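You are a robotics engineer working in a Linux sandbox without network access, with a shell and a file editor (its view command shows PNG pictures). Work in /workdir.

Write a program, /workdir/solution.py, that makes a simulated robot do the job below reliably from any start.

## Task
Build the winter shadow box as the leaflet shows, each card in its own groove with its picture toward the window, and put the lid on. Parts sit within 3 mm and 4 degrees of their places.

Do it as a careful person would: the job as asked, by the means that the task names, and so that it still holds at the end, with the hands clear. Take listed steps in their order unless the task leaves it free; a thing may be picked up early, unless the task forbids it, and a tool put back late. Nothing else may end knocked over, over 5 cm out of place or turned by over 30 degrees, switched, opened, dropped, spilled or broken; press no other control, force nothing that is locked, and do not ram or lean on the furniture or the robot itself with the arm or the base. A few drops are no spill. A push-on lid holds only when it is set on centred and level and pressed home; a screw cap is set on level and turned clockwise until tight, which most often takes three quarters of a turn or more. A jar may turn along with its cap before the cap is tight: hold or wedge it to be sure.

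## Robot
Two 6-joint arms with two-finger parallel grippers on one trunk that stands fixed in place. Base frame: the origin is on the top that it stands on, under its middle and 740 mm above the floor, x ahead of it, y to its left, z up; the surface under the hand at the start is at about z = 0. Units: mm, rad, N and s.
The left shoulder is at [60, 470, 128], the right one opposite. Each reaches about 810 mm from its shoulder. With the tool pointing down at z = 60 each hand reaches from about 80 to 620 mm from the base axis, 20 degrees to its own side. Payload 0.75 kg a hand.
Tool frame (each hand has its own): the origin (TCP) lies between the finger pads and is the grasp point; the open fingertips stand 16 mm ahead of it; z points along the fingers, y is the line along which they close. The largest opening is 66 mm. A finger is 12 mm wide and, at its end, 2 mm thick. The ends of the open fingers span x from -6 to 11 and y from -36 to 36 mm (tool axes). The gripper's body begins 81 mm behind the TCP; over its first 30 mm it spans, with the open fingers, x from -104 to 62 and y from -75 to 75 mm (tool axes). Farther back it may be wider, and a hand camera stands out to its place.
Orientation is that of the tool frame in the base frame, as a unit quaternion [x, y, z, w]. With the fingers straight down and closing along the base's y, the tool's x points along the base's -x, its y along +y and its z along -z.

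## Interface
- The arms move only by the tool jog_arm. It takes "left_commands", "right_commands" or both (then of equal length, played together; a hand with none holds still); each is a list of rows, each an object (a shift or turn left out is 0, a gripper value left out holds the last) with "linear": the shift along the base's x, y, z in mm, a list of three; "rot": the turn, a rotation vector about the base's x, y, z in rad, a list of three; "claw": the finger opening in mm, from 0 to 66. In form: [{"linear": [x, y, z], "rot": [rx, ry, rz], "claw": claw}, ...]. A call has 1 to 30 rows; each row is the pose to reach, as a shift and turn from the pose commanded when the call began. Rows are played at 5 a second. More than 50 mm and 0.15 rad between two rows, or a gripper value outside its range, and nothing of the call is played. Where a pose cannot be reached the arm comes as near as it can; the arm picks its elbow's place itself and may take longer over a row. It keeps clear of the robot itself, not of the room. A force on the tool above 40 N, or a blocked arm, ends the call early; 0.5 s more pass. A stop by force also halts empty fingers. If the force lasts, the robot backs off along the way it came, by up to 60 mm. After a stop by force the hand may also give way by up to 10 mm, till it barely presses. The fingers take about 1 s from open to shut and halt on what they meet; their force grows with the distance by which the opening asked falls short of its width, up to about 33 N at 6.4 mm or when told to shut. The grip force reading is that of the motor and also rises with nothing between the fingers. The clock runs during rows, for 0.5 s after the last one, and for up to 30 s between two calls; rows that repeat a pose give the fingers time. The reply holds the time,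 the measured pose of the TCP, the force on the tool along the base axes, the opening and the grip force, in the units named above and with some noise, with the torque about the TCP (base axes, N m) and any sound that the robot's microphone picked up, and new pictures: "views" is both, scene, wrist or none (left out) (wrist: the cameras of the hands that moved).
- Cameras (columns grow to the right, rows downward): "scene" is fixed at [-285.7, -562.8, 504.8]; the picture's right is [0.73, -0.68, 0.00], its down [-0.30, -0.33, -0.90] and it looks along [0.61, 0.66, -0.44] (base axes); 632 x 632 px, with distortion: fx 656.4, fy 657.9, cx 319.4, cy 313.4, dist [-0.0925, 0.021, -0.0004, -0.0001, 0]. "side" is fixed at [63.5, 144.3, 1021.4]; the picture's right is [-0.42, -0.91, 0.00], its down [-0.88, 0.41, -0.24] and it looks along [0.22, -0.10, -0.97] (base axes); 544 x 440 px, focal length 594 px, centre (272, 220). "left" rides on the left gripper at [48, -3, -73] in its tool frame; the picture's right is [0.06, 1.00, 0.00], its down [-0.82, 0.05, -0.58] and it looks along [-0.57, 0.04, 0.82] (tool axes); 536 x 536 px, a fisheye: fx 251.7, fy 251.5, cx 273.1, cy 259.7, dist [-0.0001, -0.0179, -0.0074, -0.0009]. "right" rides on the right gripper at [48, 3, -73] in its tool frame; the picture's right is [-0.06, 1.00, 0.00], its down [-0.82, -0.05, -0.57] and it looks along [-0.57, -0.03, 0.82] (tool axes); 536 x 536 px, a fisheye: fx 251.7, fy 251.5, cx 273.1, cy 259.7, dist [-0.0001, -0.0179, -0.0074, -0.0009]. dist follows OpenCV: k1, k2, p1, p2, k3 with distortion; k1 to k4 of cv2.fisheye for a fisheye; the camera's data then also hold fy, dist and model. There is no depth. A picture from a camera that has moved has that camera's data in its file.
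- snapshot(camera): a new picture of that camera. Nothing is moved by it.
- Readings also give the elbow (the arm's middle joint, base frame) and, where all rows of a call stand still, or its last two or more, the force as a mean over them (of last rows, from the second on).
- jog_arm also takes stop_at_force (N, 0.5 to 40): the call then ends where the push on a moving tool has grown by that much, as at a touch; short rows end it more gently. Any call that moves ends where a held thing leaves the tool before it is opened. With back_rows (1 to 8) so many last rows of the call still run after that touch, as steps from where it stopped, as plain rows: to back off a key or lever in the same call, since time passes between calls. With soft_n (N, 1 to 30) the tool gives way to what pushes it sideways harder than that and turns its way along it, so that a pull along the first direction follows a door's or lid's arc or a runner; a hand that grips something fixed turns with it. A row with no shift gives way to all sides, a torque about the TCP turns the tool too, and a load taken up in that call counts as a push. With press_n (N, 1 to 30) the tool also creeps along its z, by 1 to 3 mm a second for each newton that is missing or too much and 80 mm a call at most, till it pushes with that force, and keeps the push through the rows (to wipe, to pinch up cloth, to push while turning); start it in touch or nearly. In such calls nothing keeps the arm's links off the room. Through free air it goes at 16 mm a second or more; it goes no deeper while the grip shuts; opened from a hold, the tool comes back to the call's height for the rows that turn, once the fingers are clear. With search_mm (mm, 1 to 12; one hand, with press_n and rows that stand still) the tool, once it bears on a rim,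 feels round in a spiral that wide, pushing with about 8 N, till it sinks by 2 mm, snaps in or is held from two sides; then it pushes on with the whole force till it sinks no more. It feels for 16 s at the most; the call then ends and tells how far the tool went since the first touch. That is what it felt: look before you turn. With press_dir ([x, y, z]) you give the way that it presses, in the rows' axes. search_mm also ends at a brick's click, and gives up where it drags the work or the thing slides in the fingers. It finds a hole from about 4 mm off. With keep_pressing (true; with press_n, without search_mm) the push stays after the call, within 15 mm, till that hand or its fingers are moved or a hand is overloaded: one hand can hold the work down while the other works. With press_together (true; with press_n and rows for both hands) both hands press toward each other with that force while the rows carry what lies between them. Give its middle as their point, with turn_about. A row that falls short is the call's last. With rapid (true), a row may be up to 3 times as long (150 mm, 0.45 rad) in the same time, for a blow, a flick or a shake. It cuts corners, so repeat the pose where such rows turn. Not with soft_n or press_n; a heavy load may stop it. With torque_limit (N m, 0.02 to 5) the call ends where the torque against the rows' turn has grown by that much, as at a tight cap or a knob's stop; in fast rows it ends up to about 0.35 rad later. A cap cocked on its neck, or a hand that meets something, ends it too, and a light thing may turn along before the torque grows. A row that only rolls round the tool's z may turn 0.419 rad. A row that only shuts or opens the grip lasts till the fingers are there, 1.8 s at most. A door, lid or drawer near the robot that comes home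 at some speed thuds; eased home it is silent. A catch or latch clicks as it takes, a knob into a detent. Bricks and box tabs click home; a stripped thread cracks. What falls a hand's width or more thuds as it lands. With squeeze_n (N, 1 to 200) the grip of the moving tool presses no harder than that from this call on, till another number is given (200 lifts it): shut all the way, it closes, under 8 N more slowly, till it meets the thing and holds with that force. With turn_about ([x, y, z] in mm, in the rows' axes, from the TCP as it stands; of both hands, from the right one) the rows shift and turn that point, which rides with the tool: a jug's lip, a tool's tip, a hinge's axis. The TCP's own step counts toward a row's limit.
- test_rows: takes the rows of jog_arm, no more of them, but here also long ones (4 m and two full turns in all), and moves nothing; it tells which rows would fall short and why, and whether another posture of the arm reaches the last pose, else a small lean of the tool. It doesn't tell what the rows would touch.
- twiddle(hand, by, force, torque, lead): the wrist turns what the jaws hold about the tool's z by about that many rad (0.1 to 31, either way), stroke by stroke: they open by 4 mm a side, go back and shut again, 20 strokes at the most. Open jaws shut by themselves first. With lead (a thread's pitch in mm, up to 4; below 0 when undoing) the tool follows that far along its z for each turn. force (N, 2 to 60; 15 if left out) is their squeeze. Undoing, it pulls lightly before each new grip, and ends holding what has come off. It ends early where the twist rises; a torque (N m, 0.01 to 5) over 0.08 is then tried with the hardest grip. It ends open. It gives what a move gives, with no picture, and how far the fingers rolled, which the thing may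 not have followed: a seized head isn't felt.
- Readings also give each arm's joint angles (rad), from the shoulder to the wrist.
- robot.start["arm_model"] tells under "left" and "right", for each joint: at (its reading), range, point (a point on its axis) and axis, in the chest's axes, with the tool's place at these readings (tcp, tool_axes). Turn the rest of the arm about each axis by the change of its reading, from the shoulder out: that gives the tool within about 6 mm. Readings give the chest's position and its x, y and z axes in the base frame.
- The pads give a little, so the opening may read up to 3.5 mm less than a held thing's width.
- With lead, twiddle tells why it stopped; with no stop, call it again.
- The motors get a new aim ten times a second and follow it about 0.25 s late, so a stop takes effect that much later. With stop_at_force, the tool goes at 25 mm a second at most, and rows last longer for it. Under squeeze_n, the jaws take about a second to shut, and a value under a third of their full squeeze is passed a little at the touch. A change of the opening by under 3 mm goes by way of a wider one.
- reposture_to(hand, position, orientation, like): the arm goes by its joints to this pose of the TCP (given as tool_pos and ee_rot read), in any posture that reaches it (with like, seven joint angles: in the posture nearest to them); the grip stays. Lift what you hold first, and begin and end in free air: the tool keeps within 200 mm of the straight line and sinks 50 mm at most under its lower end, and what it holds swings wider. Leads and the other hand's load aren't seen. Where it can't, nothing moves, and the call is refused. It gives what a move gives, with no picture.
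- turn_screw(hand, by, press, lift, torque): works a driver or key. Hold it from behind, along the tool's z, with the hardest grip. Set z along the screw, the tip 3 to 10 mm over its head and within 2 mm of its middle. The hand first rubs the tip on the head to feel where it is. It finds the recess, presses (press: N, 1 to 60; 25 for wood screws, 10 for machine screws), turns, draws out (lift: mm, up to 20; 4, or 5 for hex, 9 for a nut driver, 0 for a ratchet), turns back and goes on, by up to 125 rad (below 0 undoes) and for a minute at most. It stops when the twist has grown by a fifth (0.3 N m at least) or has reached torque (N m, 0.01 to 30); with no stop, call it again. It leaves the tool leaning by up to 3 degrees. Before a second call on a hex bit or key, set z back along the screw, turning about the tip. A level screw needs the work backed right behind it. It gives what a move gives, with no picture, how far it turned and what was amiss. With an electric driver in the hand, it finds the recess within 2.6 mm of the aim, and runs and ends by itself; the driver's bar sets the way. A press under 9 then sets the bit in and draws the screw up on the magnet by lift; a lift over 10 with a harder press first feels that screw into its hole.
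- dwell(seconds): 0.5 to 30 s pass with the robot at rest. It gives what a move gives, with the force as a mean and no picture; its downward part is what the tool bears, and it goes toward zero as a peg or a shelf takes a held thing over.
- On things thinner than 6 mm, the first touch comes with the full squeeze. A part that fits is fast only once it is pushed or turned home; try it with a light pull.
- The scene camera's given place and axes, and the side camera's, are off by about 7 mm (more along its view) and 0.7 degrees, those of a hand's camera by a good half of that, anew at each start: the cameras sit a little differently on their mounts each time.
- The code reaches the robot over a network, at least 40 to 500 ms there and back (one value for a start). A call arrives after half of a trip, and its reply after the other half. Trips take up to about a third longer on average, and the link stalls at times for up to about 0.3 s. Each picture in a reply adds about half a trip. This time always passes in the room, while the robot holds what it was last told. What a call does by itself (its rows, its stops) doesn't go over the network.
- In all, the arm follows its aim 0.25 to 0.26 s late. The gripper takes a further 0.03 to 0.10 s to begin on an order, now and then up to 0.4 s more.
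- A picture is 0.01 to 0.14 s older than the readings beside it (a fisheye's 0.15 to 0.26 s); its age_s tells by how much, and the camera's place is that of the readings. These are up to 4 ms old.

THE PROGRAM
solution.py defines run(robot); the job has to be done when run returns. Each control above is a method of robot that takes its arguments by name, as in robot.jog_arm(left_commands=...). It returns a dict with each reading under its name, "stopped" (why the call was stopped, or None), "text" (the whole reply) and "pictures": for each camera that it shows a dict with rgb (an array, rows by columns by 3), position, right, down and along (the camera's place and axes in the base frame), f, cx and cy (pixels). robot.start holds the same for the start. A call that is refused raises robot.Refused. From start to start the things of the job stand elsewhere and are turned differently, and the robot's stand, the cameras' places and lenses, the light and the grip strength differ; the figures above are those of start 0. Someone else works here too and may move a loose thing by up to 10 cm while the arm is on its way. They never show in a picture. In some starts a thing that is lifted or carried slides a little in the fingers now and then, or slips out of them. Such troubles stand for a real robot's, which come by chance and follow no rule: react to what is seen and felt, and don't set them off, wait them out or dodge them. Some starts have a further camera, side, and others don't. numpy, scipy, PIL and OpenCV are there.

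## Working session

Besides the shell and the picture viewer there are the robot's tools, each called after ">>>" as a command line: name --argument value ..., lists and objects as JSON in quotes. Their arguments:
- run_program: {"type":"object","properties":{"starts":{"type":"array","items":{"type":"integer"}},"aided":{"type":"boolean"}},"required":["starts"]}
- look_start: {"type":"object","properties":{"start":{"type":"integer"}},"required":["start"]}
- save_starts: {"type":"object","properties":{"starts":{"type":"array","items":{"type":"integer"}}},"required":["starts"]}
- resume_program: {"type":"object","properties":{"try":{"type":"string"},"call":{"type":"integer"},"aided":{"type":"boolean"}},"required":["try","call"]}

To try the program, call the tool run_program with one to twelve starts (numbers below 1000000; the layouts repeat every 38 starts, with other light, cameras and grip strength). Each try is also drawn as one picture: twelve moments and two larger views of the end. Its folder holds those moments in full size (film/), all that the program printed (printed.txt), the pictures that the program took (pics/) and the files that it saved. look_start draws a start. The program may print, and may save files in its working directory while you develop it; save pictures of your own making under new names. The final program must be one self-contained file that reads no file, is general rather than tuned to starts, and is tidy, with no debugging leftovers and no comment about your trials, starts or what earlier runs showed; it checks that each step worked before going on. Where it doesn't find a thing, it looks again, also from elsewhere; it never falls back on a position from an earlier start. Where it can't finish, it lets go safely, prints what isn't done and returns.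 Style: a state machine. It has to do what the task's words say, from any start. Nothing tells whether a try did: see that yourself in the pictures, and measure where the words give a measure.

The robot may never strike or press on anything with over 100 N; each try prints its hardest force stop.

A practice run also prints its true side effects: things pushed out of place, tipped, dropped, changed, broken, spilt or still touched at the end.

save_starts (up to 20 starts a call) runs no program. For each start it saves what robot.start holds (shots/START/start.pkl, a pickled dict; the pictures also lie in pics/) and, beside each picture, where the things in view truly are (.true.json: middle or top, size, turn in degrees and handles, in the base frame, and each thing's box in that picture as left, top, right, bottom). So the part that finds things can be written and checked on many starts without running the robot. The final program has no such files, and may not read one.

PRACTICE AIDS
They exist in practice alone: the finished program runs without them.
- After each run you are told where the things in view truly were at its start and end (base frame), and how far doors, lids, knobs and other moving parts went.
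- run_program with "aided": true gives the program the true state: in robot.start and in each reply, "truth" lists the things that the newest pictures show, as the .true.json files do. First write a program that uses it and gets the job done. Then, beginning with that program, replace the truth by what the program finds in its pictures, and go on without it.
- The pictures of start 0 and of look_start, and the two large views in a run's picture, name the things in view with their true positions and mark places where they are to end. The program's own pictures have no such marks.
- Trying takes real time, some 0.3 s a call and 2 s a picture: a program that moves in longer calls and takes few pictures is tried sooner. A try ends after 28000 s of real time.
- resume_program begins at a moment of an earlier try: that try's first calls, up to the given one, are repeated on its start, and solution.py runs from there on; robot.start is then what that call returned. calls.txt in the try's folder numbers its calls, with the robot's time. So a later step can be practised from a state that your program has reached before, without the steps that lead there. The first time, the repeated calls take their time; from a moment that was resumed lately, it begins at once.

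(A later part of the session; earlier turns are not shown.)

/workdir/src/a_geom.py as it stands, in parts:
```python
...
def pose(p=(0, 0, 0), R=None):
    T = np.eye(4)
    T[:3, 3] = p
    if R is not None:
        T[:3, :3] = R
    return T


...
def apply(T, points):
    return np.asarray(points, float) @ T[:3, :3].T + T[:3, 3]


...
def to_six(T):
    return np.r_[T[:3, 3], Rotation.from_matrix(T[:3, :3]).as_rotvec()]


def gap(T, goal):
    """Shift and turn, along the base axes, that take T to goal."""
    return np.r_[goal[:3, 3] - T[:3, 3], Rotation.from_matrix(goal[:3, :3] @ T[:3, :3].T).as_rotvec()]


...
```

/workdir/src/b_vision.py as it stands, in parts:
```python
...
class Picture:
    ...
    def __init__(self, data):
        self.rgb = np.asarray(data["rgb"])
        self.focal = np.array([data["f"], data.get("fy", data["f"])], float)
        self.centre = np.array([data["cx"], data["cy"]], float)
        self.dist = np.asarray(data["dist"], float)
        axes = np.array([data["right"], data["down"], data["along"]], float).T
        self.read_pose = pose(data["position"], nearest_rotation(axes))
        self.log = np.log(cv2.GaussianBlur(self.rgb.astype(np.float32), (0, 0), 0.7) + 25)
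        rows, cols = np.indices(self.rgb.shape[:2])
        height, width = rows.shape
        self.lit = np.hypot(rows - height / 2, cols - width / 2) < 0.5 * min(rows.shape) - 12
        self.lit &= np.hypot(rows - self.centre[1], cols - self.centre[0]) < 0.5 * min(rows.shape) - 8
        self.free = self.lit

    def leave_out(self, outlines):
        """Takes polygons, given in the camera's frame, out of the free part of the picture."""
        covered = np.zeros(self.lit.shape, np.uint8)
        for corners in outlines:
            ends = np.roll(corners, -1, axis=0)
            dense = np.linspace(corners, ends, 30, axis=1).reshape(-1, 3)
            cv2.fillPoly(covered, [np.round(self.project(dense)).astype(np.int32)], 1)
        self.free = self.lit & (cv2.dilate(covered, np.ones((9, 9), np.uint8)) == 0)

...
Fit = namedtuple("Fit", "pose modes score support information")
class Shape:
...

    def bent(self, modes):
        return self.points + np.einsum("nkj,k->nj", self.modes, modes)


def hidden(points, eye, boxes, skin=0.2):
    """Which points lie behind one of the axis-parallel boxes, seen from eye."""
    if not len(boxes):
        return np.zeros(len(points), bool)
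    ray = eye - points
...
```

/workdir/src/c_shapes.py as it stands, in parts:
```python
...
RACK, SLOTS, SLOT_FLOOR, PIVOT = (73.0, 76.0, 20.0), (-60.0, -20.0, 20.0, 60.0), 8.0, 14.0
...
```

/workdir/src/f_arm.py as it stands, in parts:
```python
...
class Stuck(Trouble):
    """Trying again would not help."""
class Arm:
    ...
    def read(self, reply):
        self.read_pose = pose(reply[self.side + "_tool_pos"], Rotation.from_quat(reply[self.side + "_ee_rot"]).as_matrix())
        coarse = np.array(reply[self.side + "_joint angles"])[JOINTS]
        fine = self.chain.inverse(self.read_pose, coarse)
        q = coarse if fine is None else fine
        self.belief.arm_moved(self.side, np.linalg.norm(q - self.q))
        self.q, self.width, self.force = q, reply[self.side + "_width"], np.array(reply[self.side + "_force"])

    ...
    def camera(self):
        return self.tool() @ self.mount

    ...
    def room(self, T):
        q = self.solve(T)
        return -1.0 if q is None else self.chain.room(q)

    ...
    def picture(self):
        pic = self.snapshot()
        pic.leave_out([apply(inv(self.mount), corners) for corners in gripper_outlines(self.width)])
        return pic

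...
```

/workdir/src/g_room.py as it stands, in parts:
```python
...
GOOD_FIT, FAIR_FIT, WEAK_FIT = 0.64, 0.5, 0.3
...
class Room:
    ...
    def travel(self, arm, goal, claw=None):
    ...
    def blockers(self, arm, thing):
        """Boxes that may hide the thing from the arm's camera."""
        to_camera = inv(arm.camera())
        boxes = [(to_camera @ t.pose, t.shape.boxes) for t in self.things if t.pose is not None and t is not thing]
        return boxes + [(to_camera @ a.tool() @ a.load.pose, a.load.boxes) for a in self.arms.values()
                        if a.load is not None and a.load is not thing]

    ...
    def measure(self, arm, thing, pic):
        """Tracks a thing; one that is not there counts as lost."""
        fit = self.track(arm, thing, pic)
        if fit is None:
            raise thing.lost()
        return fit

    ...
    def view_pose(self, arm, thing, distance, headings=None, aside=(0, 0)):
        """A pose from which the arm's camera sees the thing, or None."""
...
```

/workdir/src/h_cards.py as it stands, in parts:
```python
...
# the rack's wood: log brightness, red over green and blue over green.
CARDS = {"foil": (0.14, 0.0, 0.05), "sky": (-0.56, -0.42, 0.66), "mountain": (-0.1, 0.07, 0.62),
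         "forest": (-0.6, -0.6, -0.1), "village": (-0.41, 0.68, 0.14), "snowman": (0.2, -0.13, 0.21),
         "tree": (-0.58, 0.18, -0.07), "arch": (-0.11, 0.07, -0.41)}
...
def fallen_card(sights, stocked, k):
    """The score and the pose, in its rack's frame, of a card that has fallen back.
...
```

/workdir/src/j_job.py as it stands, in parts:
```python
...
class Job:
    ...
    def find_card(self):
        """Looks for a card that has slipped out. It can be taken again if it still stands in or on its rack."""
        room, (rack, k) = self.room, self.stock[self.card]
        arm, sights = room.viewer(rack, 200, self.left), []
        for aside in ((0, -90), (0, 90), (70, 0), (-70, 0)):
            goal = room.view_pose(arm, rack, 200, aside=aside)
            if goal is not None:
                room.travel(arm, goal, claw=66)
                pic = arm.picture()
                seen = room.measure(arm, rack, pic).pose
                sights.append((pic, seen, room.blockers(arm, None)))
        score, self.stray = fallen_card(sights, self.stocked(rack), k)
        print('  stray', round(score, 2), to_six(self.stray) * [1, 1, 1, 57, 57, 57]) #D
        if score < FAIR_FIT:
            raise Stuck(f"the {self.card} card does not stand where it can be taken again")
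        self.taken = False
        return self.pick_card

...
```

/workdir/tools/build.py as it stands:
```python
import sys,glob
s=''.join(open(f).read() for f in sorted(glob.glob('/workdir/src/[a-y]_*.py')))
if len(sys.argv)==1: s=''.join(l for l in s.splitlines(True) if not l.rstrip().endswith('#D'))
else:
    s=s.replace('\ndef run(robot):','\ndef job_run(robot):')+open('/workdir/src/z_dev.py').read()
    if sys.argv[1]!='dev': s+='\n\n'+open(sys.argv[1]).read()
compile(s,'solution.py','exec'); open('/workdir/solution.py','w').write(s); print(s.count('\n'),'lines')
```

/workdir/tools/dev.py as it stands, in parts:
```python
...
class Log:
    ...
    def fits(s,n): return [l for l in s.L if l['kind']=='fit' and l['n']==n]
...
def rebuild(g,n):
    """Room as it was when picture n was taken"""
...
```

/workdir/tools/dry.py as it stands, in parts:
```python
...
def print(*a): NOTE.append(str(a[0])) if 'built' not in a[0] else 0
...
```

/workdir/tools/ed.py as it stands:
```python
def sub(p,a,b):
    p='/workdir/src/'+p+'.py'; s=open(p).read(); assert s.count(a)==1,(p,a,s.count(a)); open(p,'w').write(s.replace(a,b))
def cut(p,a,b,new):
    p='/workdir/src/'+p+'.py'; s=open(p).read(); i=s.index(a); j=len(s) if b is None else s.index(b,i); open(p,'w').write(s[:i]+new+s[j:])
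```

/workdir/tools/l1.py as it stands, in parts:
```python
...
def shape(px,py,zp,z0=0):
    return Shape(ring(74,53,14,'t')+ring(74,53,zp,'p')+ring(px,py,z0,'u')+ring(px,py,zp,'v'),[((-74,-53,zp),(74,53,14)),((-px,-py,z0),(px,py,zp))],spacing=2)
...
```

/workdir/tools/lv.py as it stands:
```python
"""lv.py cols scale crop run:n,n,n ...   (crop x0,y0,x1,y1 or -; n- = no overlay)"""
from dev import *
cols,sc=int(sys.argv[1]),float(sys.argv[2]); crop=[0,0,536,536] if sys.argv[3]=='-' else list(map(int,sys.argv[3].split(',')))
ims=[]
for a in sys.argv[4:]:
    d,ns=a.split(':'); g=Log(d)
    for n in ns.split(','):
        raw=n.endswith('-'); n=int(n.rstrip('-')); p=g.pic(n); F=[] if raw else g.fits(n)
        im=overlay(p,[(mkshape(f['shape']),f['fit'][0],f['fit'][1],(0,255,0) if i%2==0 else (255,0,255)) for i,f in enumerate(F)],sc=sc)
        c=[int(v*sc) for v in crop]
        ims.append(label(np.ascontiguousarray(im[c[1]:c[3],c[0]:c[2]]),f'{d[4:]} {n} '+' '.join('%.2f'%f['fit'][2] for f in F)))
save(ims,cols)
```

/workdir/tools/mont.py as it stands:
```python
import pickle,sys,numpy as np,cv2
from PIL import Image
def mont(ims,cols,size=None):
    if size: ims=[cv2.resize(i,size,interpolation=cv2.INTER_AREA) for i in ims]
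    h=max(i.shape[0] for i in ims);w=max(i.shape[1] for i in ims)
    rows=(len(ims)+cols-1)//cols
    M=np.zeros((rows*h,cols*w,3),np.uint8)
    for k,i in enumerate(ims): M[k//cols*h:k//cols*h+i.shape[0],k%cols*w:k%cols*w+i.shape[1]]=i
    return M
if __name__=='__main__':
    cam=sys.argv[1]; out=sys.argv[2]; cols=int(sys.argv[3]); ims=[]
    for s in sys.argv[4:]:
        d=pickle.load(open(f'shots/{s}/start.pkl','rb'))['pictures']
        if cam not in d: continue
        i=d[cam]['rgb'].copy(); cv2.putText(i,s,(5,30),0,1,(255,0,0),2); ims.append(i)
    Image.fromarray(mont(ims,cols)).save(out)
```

```bash
cd /workdir; for s in 40 43 44 47 49 51; do echo "--- $s"; grep -h "DROP\|stray\|DISPL\|no case\|no rack\|no lid\|  down\|pressed\|lid on case\|lid \(left\|right\)" runs/022_start$s/trace.txt | cut -c1-130; done; grep -B3 -A12 "stray" runs/022_start44/trace.txt | head -40 | cut -c1-170
```

```text
--- 40
  DROP in slot 15.959455553034164
  stray 0.54 [-14.17  59.51  15.9   -0.37   5.96  -0.23]
  DISPLACE case 69.09248317979183
  no case: 0.75 moved 70
  DISPLACE rack 72.66243252335812
  no rack: 0.79 moved 73
  DROP from above 23.218135829250336
  stray 0.66 [-22.28  19.4   19.83  23.72   1.88  -0.95]
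  lid right 30 case
  down [ 2.23  3.72 -1.79  0.38 -0.2   0.43] [ -1.5 -18.9  -3.8]
  down [ 0.1   0.37 -2.51  0.03  0.23  0.26] [ 3.  13.7  1.4]
  pressed [-1.22 -1.63 -0.33 -0.73] [-0.3  2.4 11.8]
  lid on case [-0.52 -1.82 -0.57 -1.87]
--- 43
  DROP in slot 31.09911865692984
  stray 0.54 [-0.42 56.96 19.22 22.92  0.03 -0.04]
--- 44
  DROP in slot 33.02945143180276
  stray 0.51 [-32.    59.6   20.4   23.     0.02  -0.02]
  stray 0.53 [-31.99  58.86  15.8   -0.81   7.96   0.39]
  DISPLACE case 45.705407366910315
  no case: 0.77 moved 47
  DISPLACE rack 97.31319793130551
  no rack: 0.70 moved 97
  DROP from above 30.07247880649293
  stray 0.64 [-24.92  21.35  13.86  -0.04   6.39  -0.15]
  lid left 30 case
  down [ 0.65  0.47 -2.52 -0.15  0.26  0.47] [-14.6  12.8  -2.9]
  down [-1.48 -0.   -5.88 -0.57  0.31 -0.08] [13.1 -8.7  4.8]
  pressed [-0.75 -0.62 -0.64 -0.51] [ 8.5 -3.  21.9]
  lid on case [-1.16 -1.25 -0.36 -0.45]
--- 47
  DROP in slot 42.66744945435247
  stray 0.6 [-39.37  59.68  16.89  -0.33   8.05  -0.63]
  DISPLACE case 41.651764069511685
  no case: 0.76 moved 41
  DISPLACE rack 93.54018914871712
  no rack: 0.66 moved 94
  DROP from above 26.921731121155084
  stray 0.7 [-28.64  21.01  14.33  -0.1    6.55   0.02]
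  lid right 30 case
  down [ 4.99  4.05  1.17  0.31 -0.24 -0.45] [ -7.9 -14.1  -5.8]
  down [ 0.27 -0.11 -1.44 -0.12  0.01 -0.43] [ 8.7 22.9  3.8]
  pressed [-0.17  0.57 -0.26  0.48] [ 6.5 18.   5.2]
  lid on case [-0.21 -0.22 -0.41 -0.42]
--- 49
  DROP in slot 16.156880364169282
  stray 0.56 [-17.1   59.6   14.92  -0.55   7.02   0.2 ]
  DISPLACE case 58.920626424195355
  no case: 0.79 moved 59
  DISPLACE rack 68.37699788031159
  no rack: 0.77 moved 68
  DROP from above 22.94165607051325
  stray 0.68 [23.57 21.29 14.18  0.23 -6.4  -0.07]
  lid right 30 case
  down [ 1.44  1.97  2.74  0.27 -0.47  0.35] [ -3.9 -23.7  -6.5]
  down [-3.26  1.04 -3.17 -0.38  0.35  0.26] [ 5.  22.6  1.3]
  pressed [-0.58 -0.68 -0.72 -0.82] [ 4.4 15.   8. ]
  lid on case [-0.52 -0.25  0.35  0.62]
--- 51
  DROP in slot 26.699589582098127
  stray 0.55 [26.19 60.12 16.47 -0.18 -7.11  0.2 ]
  DISPLACE case 96.16530037440313
  no case: 0.74 moved 97
  DISPLACE rack 37.117002348082266
  no rack: 0.70 moved 38
  DROP from above 20.634372856528394
  stray 0.66 [19.72 21.28 13.95  0.09 -6.24  0.07]
  lid right 30 case
  no lid: 0.79 moved 59
  lid right 30 case
  down [-4.35 -0.72 -0.06 -0.22  0.    0.44] [ 8.3 20.5  1.3]
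  down [ 2.12  0.25 -1.11  0.21 -0.07 -0.71] [ -6.8 -17.9  -4.1]
  pressed [ 0.37  0.75 -0.68 -0.3 ] [ 3.3 15.5  2.8]
  lid on case [-0.75 -0.52 -0.39 -0.16]
  pic20 l rack 0.60 miss [ 0.71  0.79 -1.44 -0.22 -0.04 -0.14] sur 4 at [304.3 355.5   0.4] -80.9 [ 0.1 -4.   0.6  0. ]
  pic21 l rack 0.65 miss [ 0.25 -1.66 -0.41 -0.39 -0.21  0.02] sur 7 at [303.5 355.9   0.3] -81.0 [2.4 0.8 2.4 0. ]
  pic22 l rack 0.61 miss [-0.78 -1.38  0.51 -0.33 -0.07  0.25] sur 7 at [303.4 355.7   0.4] -80.9 [3.  1.1 2.5 0. ]
  stray 0.51 [-32.    59.6   20.4   23.     0.02  -0.02]
== pick_card 0
   foil [('left', -1, 20, 45, 14)]
  pic23 l rack 0.60 miss [ 0.53  0.74 -0.76 -0.21  0.01  0.08] sur 1 at [303.7 355.5   0.5] -80.9 [ 0.7 -3.3  0.8  0. ]
  pic24 l rack 0.61 miss [ 0.46 -0.05 -1.85 -0.28  0.2  -0.02] sur 8 at [304.1 355.    0.6] -80.9 [ 1.1 -1.6  1.9  0. ]
  width 0.0 [ 0.26  0.88  1.28  0.22  0.01 -0.01]
setback: missed the foil card
== recover 0
== choose 0
== find_card 0
  pic25 l rack 0.81 miss [ 0.09 -0.68  0.91  0.39  0.12 -0.01] sur 1 at [304.  355.    0.6] -80.9 [ 1.6 -4.9  0.9  0. ]
  pic26 l rack 0.61 miss [ 0.21  0.98 -0.83 -0.09  0.05 -0.04] sur 2 at [304.  355.1   0.5] -80.9 [ 0.1 -4.   0.5  0. ]
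  pic27 l rack 0.66 miss [ 0.28 -1.71 -0.41 -0.3  -0.19  0.02] sur 7 at [303.5 355.2   0.4] -81.0 [2.3 0.6 2.3 0. ]
  pic28 l rack 0.61 miss [-0.49 -1.09  0.39 -0.22 -0.13  0.1 ] sur 4 at [303.4 355.2   0.5] -80.9 [2.8 0.9 2.4 0. ]
  stray 0.53 [-31.99  58.86  15.8   -0.81   7.96   0.39]
== pick_card 0
   foil [('left', -1, 10, 25, 14)]
  pic29 l rack 0.62 miss [-0.26  0.03  0.52 -0.15 -0.07  0.5 ] sur 8 at [303.4 355.3   0.5] -80.9 [ 3.6 -1.1  5.2  0. ]
  pic30 l rack 0.56 miss [-0.01 -0.08  0.08 -0.08  0.05 -0.02] sur 0 at [303.4 355.2   0.6] -80.9 [ 3.1 -0.9  2.8  0. ]
  width 1.3 [ 0.51 -1.11  0.72 -0.24  0.11 -0.03]
== carry_card 0
== approach_case 0
  pic31 l case 0.81 miss [ 0.24 -0.03  0.48 -0.32  0.12 -0.04] sur 2 at [390.3 145.3  -1.4] -94.9 
  corner [1 3] inf
== inspect_card 0
  pic32 r case 0.54 miss [-0.31  4.13  3.14 -0.7   0.4   0.32] sur 16 at [391.8 146.6  -1.3] -94.5 
  load fit 0.71
--
  pic71 l rack 0.66 miss [-0.49  0.67 -0.16 -0.11 -0.14 -0.08] sur 1 at [303.3 356.7   0.6] -80.2 [ 0.  -4.9  0.   0. ]
  pic72 l rack 0.80 miss [ 0.13 -1.06 -0.43  0.3  -0.26  0.08] sur 1 at [303.2 356.7   0.5] -80.2 [ 0.  -4.3  0.   0. ]
  pic73 l rack 0.74 miss [-0.93 -0.94  0.15  0.25 -0.31  0.05] sur 3 at [303.1 356.7   0.5] -80.2 [ 0.  -1.8  0.   0. ]
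  stray 0.64 [-24.92  21.35  13.86  -0.04   6.39  -0.15]
== pick_card 4
   village [('left', -1, 0, 32, 14)]
  pic74 l rack 0.67 miss [-0.05 -0.24 -0.39  0.31  0.07 -0.01] sur 1 at [303.1 356.8   0.5] -80.2 [ 0. -2.  0.  0.]
  pic75 l rack 0.71 miss [-0.02 -1.19  0.2   0.39 -0.09  0.02] sur 2 at [303.  356.7   0.6] -80.2 [ 0.  -1.4  0.   0. ]
  width 1.3 [0.04 0.4  0.56 0.06 0.07 0.17]
```

```bash
cd /workdir/tools && grep -A5 "== find_card" ../runs/022_start43/trace.txt | cut -c1-100; ls ../runs/022_start43/film | head -20
```

```text
== find_card 0
  pic20 l rack 0.84 miss [ 0.02 -1.31  0.43  0.6   0.13 -0.05] sur 1 at [206.9 315.1   0.6] -113.1 [
  pic21 l rack 0.67 miss [ 0.36 -0.09  0.26 -0.19 -0.03  0.11] sur 1 at [207.  315.    0.6] -113.1 [
  pic22 l rack 0.72 miss [ 0.53  0.03 -0.3  -0.02  0.29  0.02] sur 2 at [207.  315.    0.5] -113.1 [
  pic23 l rack 0.76 miss [ 0.22 -0.36  0.37  0.07  0.09  0.06] sur 0 at [206.9 314.9   0.6] -113.0 [
  stray 0.54 [-0.42 56.96 19.22 22.92  0.03 -0.04]
00_0s.png
01_14s.png
02_28s.png
03_42s.png
04_55s.png
05_72s.png
06_90s.png
07_104s.png
08_121s.png
09_138s.png
10_156s.png
11_194s.png
```

```bash
cd /workdir/tools && python3 lv.py 3 1.2 90,0,450,330 022_start43:20-,21-,22- 022_start44:19-,20-,21-
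```

```text
(no output)
```

View /workdir/v/a.png

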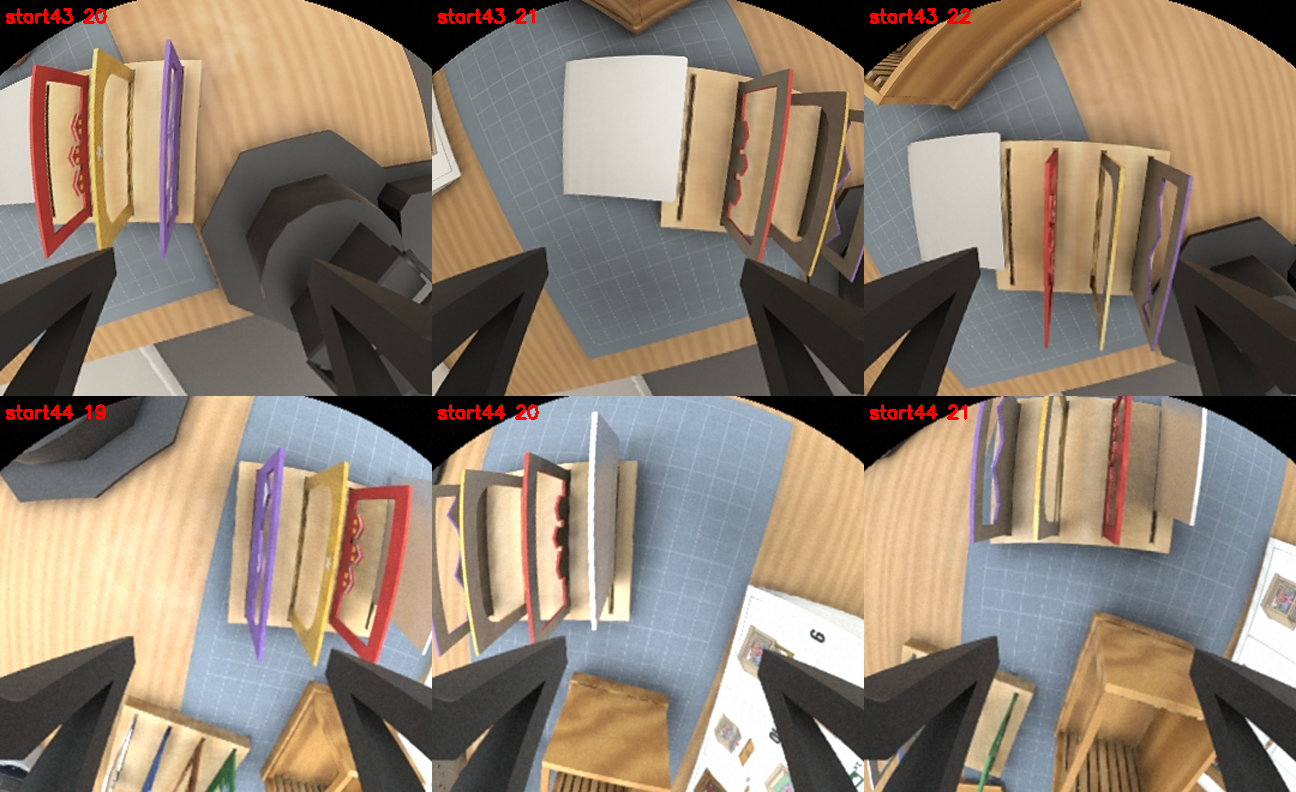

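```bash
cd /workdir/tools && cat > e_tmp.py <<'EOF'
from ed import *
sub('b_vision','''        self.free = self.lit & (cv2.dilate''','''        self.free = self.free & (cv2.dilate''')
sub('b_vision','''        self.lit = np.hypot(rows - height / 2, cols - width / 2) < 0.5 * min(rows.shape) - 12
        self.lit &= np.hypot(rows - self.centre[1], cols - self.centre[0]) < 0.5 * min(rows.shape) - 8
        self.free = self.lit
''','''        self.free = np.hypot(rows - height / 2, cols - width / 2) < 0.5 * min(rows.shape) - 12
        self.free &= np.hypot(rows - self.centre[1], cols - self.centre[0]) < 0.5 * min(rows.shape) - 8
''')
sub('b_vision','''np.zeros(self.lit.shape, np.uint8)''','''np.zeros(self.free.shape, np.uint8)''')
sub('b_vision','''        self.free = self.free & (cv2.dilate(covered, np.ones((9, 9), np.uint8)) == 0)''','''        self.free &= cv2.dilate(covered, np.ones((9, 9), np.uint8)) == 0''')
sub('b_vision','''    def bent(self, modes):
        return self.points + np.einsum("nkj,k->nj", self.modes, modes)
''','''    def bent(self, modes):
        return self.points + np.einsum("nkj,k->nj", self.modes, modes)

    def strokes(self, T, modes):
        """The two ends of each edge."""
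        points = apply(T, self.bent(modes))
        return [points[self.index == i][[0, -1]] for i in range(len(self.edges))]
''')
cut('j_job','''        for aside in ((0, -90)''','''        score, self.stray''','''        for x, y in ((0, -60), (0, 60), (50, 0), (-50, 0)):
            goal = room.view_pose(arm, rack, 210, aside=(x, SLOTS[k] + y))
            if goal is not None:
                room.travel(arm, goal, claw=66)
                pic = arm.picture()
                fit = room.measure(arm, rack, pic)
                pic.leave_out(rack.shape.strokes(fit.pose, fit.modes))
                sights.append((pic, fit.pose, room.blockers(arm, None)))
''')
EOF
python3 e_tmp.py; grep -n "\.lit" ../src/*.py; cat > s1.py <<'EOF'
from dev import *
import re
for d in sys.argv[1:]:
    g=Log(d); T=open(f'/workdir/runs/{d}/trace.txt').read()
    for m in re.finditer(r'== find_card (\d)\n((?:  pic.*\n)+)',T):
        placed=int(m[1]); ns=[int(x) for x in re.findall(r'pic(\d+)',m[2])]; sights=[]
        for n in ns:
            r,a=rebuild(g,n); f=Fit(*g.fits(n)[0]['fit']); pic=g.pic(n)
            rack=min(r.racks,key=lambda t:np.linalg.norm(gap(t.pose,a.camera()@f.pose)[:3]))
            pic.leave_out(rack.shape.strokes(f.pose,f.modes)); sights.append((pic,f.pose,r.blockers(a,None)))
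        stocked=g.pics[n]['state']['things'][1+r.racks.index(rack)][4][0]
        name=list(CARDS)[placed]; k={'foil':3,'village':2,'arch':1,'mountain':0,'snowman':0,'sky':1,'tree':2,'forest':3}[name]
        t0=time.time(); sc,P=fallen_card(sights,stocked,k)
        tr=[t for n in ns for t in g.pics[n]['truth'] or [] if t['name']==name+' card']
        print(d,name,'%.2f'%sc,to_six(P)*[1,1,1,57,57,57],'mid',apply(rack.pose@P,(0,0,52.5)),'true',tr[0]['centre'] if tr else None,'%.0fs'%(time.time()-t0))
EOF
python3 s1.py 022_start{40,43,44,47,49,51}
```

```text
022_start40 foil 0.55 [-14.06  59.97  15.5   -0.06   5.77  -0.12] mid [380.23 294.44  66.59] true [381.0, 293.0, 67.0] 2s
022_start40 village 0.65 [-22.43  19.35  18.93  23.04   1.71  -0.56] mid [333.32 336.    66.22] true [334.0, 334.0, 67.0] 3s
022_start43 foil 0.14 [ 0.3  63.02 22.97 39.33 -0.46 -0.41] mid [233.48 303.67  64.36] true [305.0, 254.0, 12.0] 2s
022_start44 foil 0.49 [-32.71  59.37  14.75  -0.47   8.8    0.16] mid [358.5  389.27  67.24] true [363.0, 389.0, 68.0] 2s
022_start44 foil 0.55 [-28.2   59.7   16.04  -0.31   5.9    0.18] mid [359.19 386.94  68.72] true [363.0, 389.0, 68.0] 2s
022_start44 village 0.65 [-24.85  21.34  14.07   0.03   6.35  -0.22] mid [320.99 378.66  66.9 ] true [323.0, 378.0, 67.0] 3s
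022_start47 foil 0.56 [-38.07  59.73  17.4   -0.37   6.79  -0.55] mid [259.97 339.44  70.4 ] true [253.0, 347.0, 68.0] 2s
022_start47 village 0.70 [-28.78  21.43  14.85   0.34   6.78   0.08] mid [224.68 320.69  67.38] true [217.0, 326.0, 68.0] 3s
022_start49 foil 0.56 [-15.25  59.76  15.56  -0.53   5.98   0.02] mid [374.42 334.06  66.91] true [372.0, 337.0, 67.0] 2s
022_start49 village 0.69 [23.48 19.34 15.17 -0.5  -6.6  -0.2 ] mid [341.55 298.09  66.37] true [338.0, 301.0, 67.0] 3s
022_start51 foil 0.55 [26.36 60.06 16.1  -0.17 -7.14  0.24] mid [381.47 220.66  68.14] true [380.0, 222.0, 67.0] 2s
022_start51 village 0.67 [19.79 21.32 14.02  0.13 -6.48 -0.12] mid [354.76 250.08  65.79] true [353.0, 252.0, 67.0] 3s
```

```bash
cd /workdir/tools && python3 - <<'EOF'
from ed import *
sub('j_job','''        if score < FAIR_FIT:
            raise Stuck(f"the {self.card} card does not stand''','''        if score < WEAK_FIT:
            raise Stuck(f"the {self.card} card does not stand''')
EOF
cat > res.py <<'EOF'
"""res.py NNN: judge the end state from the truth in the last pictures / trace summary"""
import sys,glob,re
for d in sorted(glob.glob(f'/workdir/runs/{sys.argv[1]}_*')):
    T=open(d+'/trace.txt').read()
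    print(d.split('/')[-1], re.findall(r'no (?:case|lid|rack).*',T), re.findall(r'stray.*',T))
EOF
cd .. && python3 tools/build.py dev; ls runs/022_start40
```

```text
2153 lines
calls.txt
film
film.png
log.pkl
pics
printed.txt
solution.py
trace.txt
```

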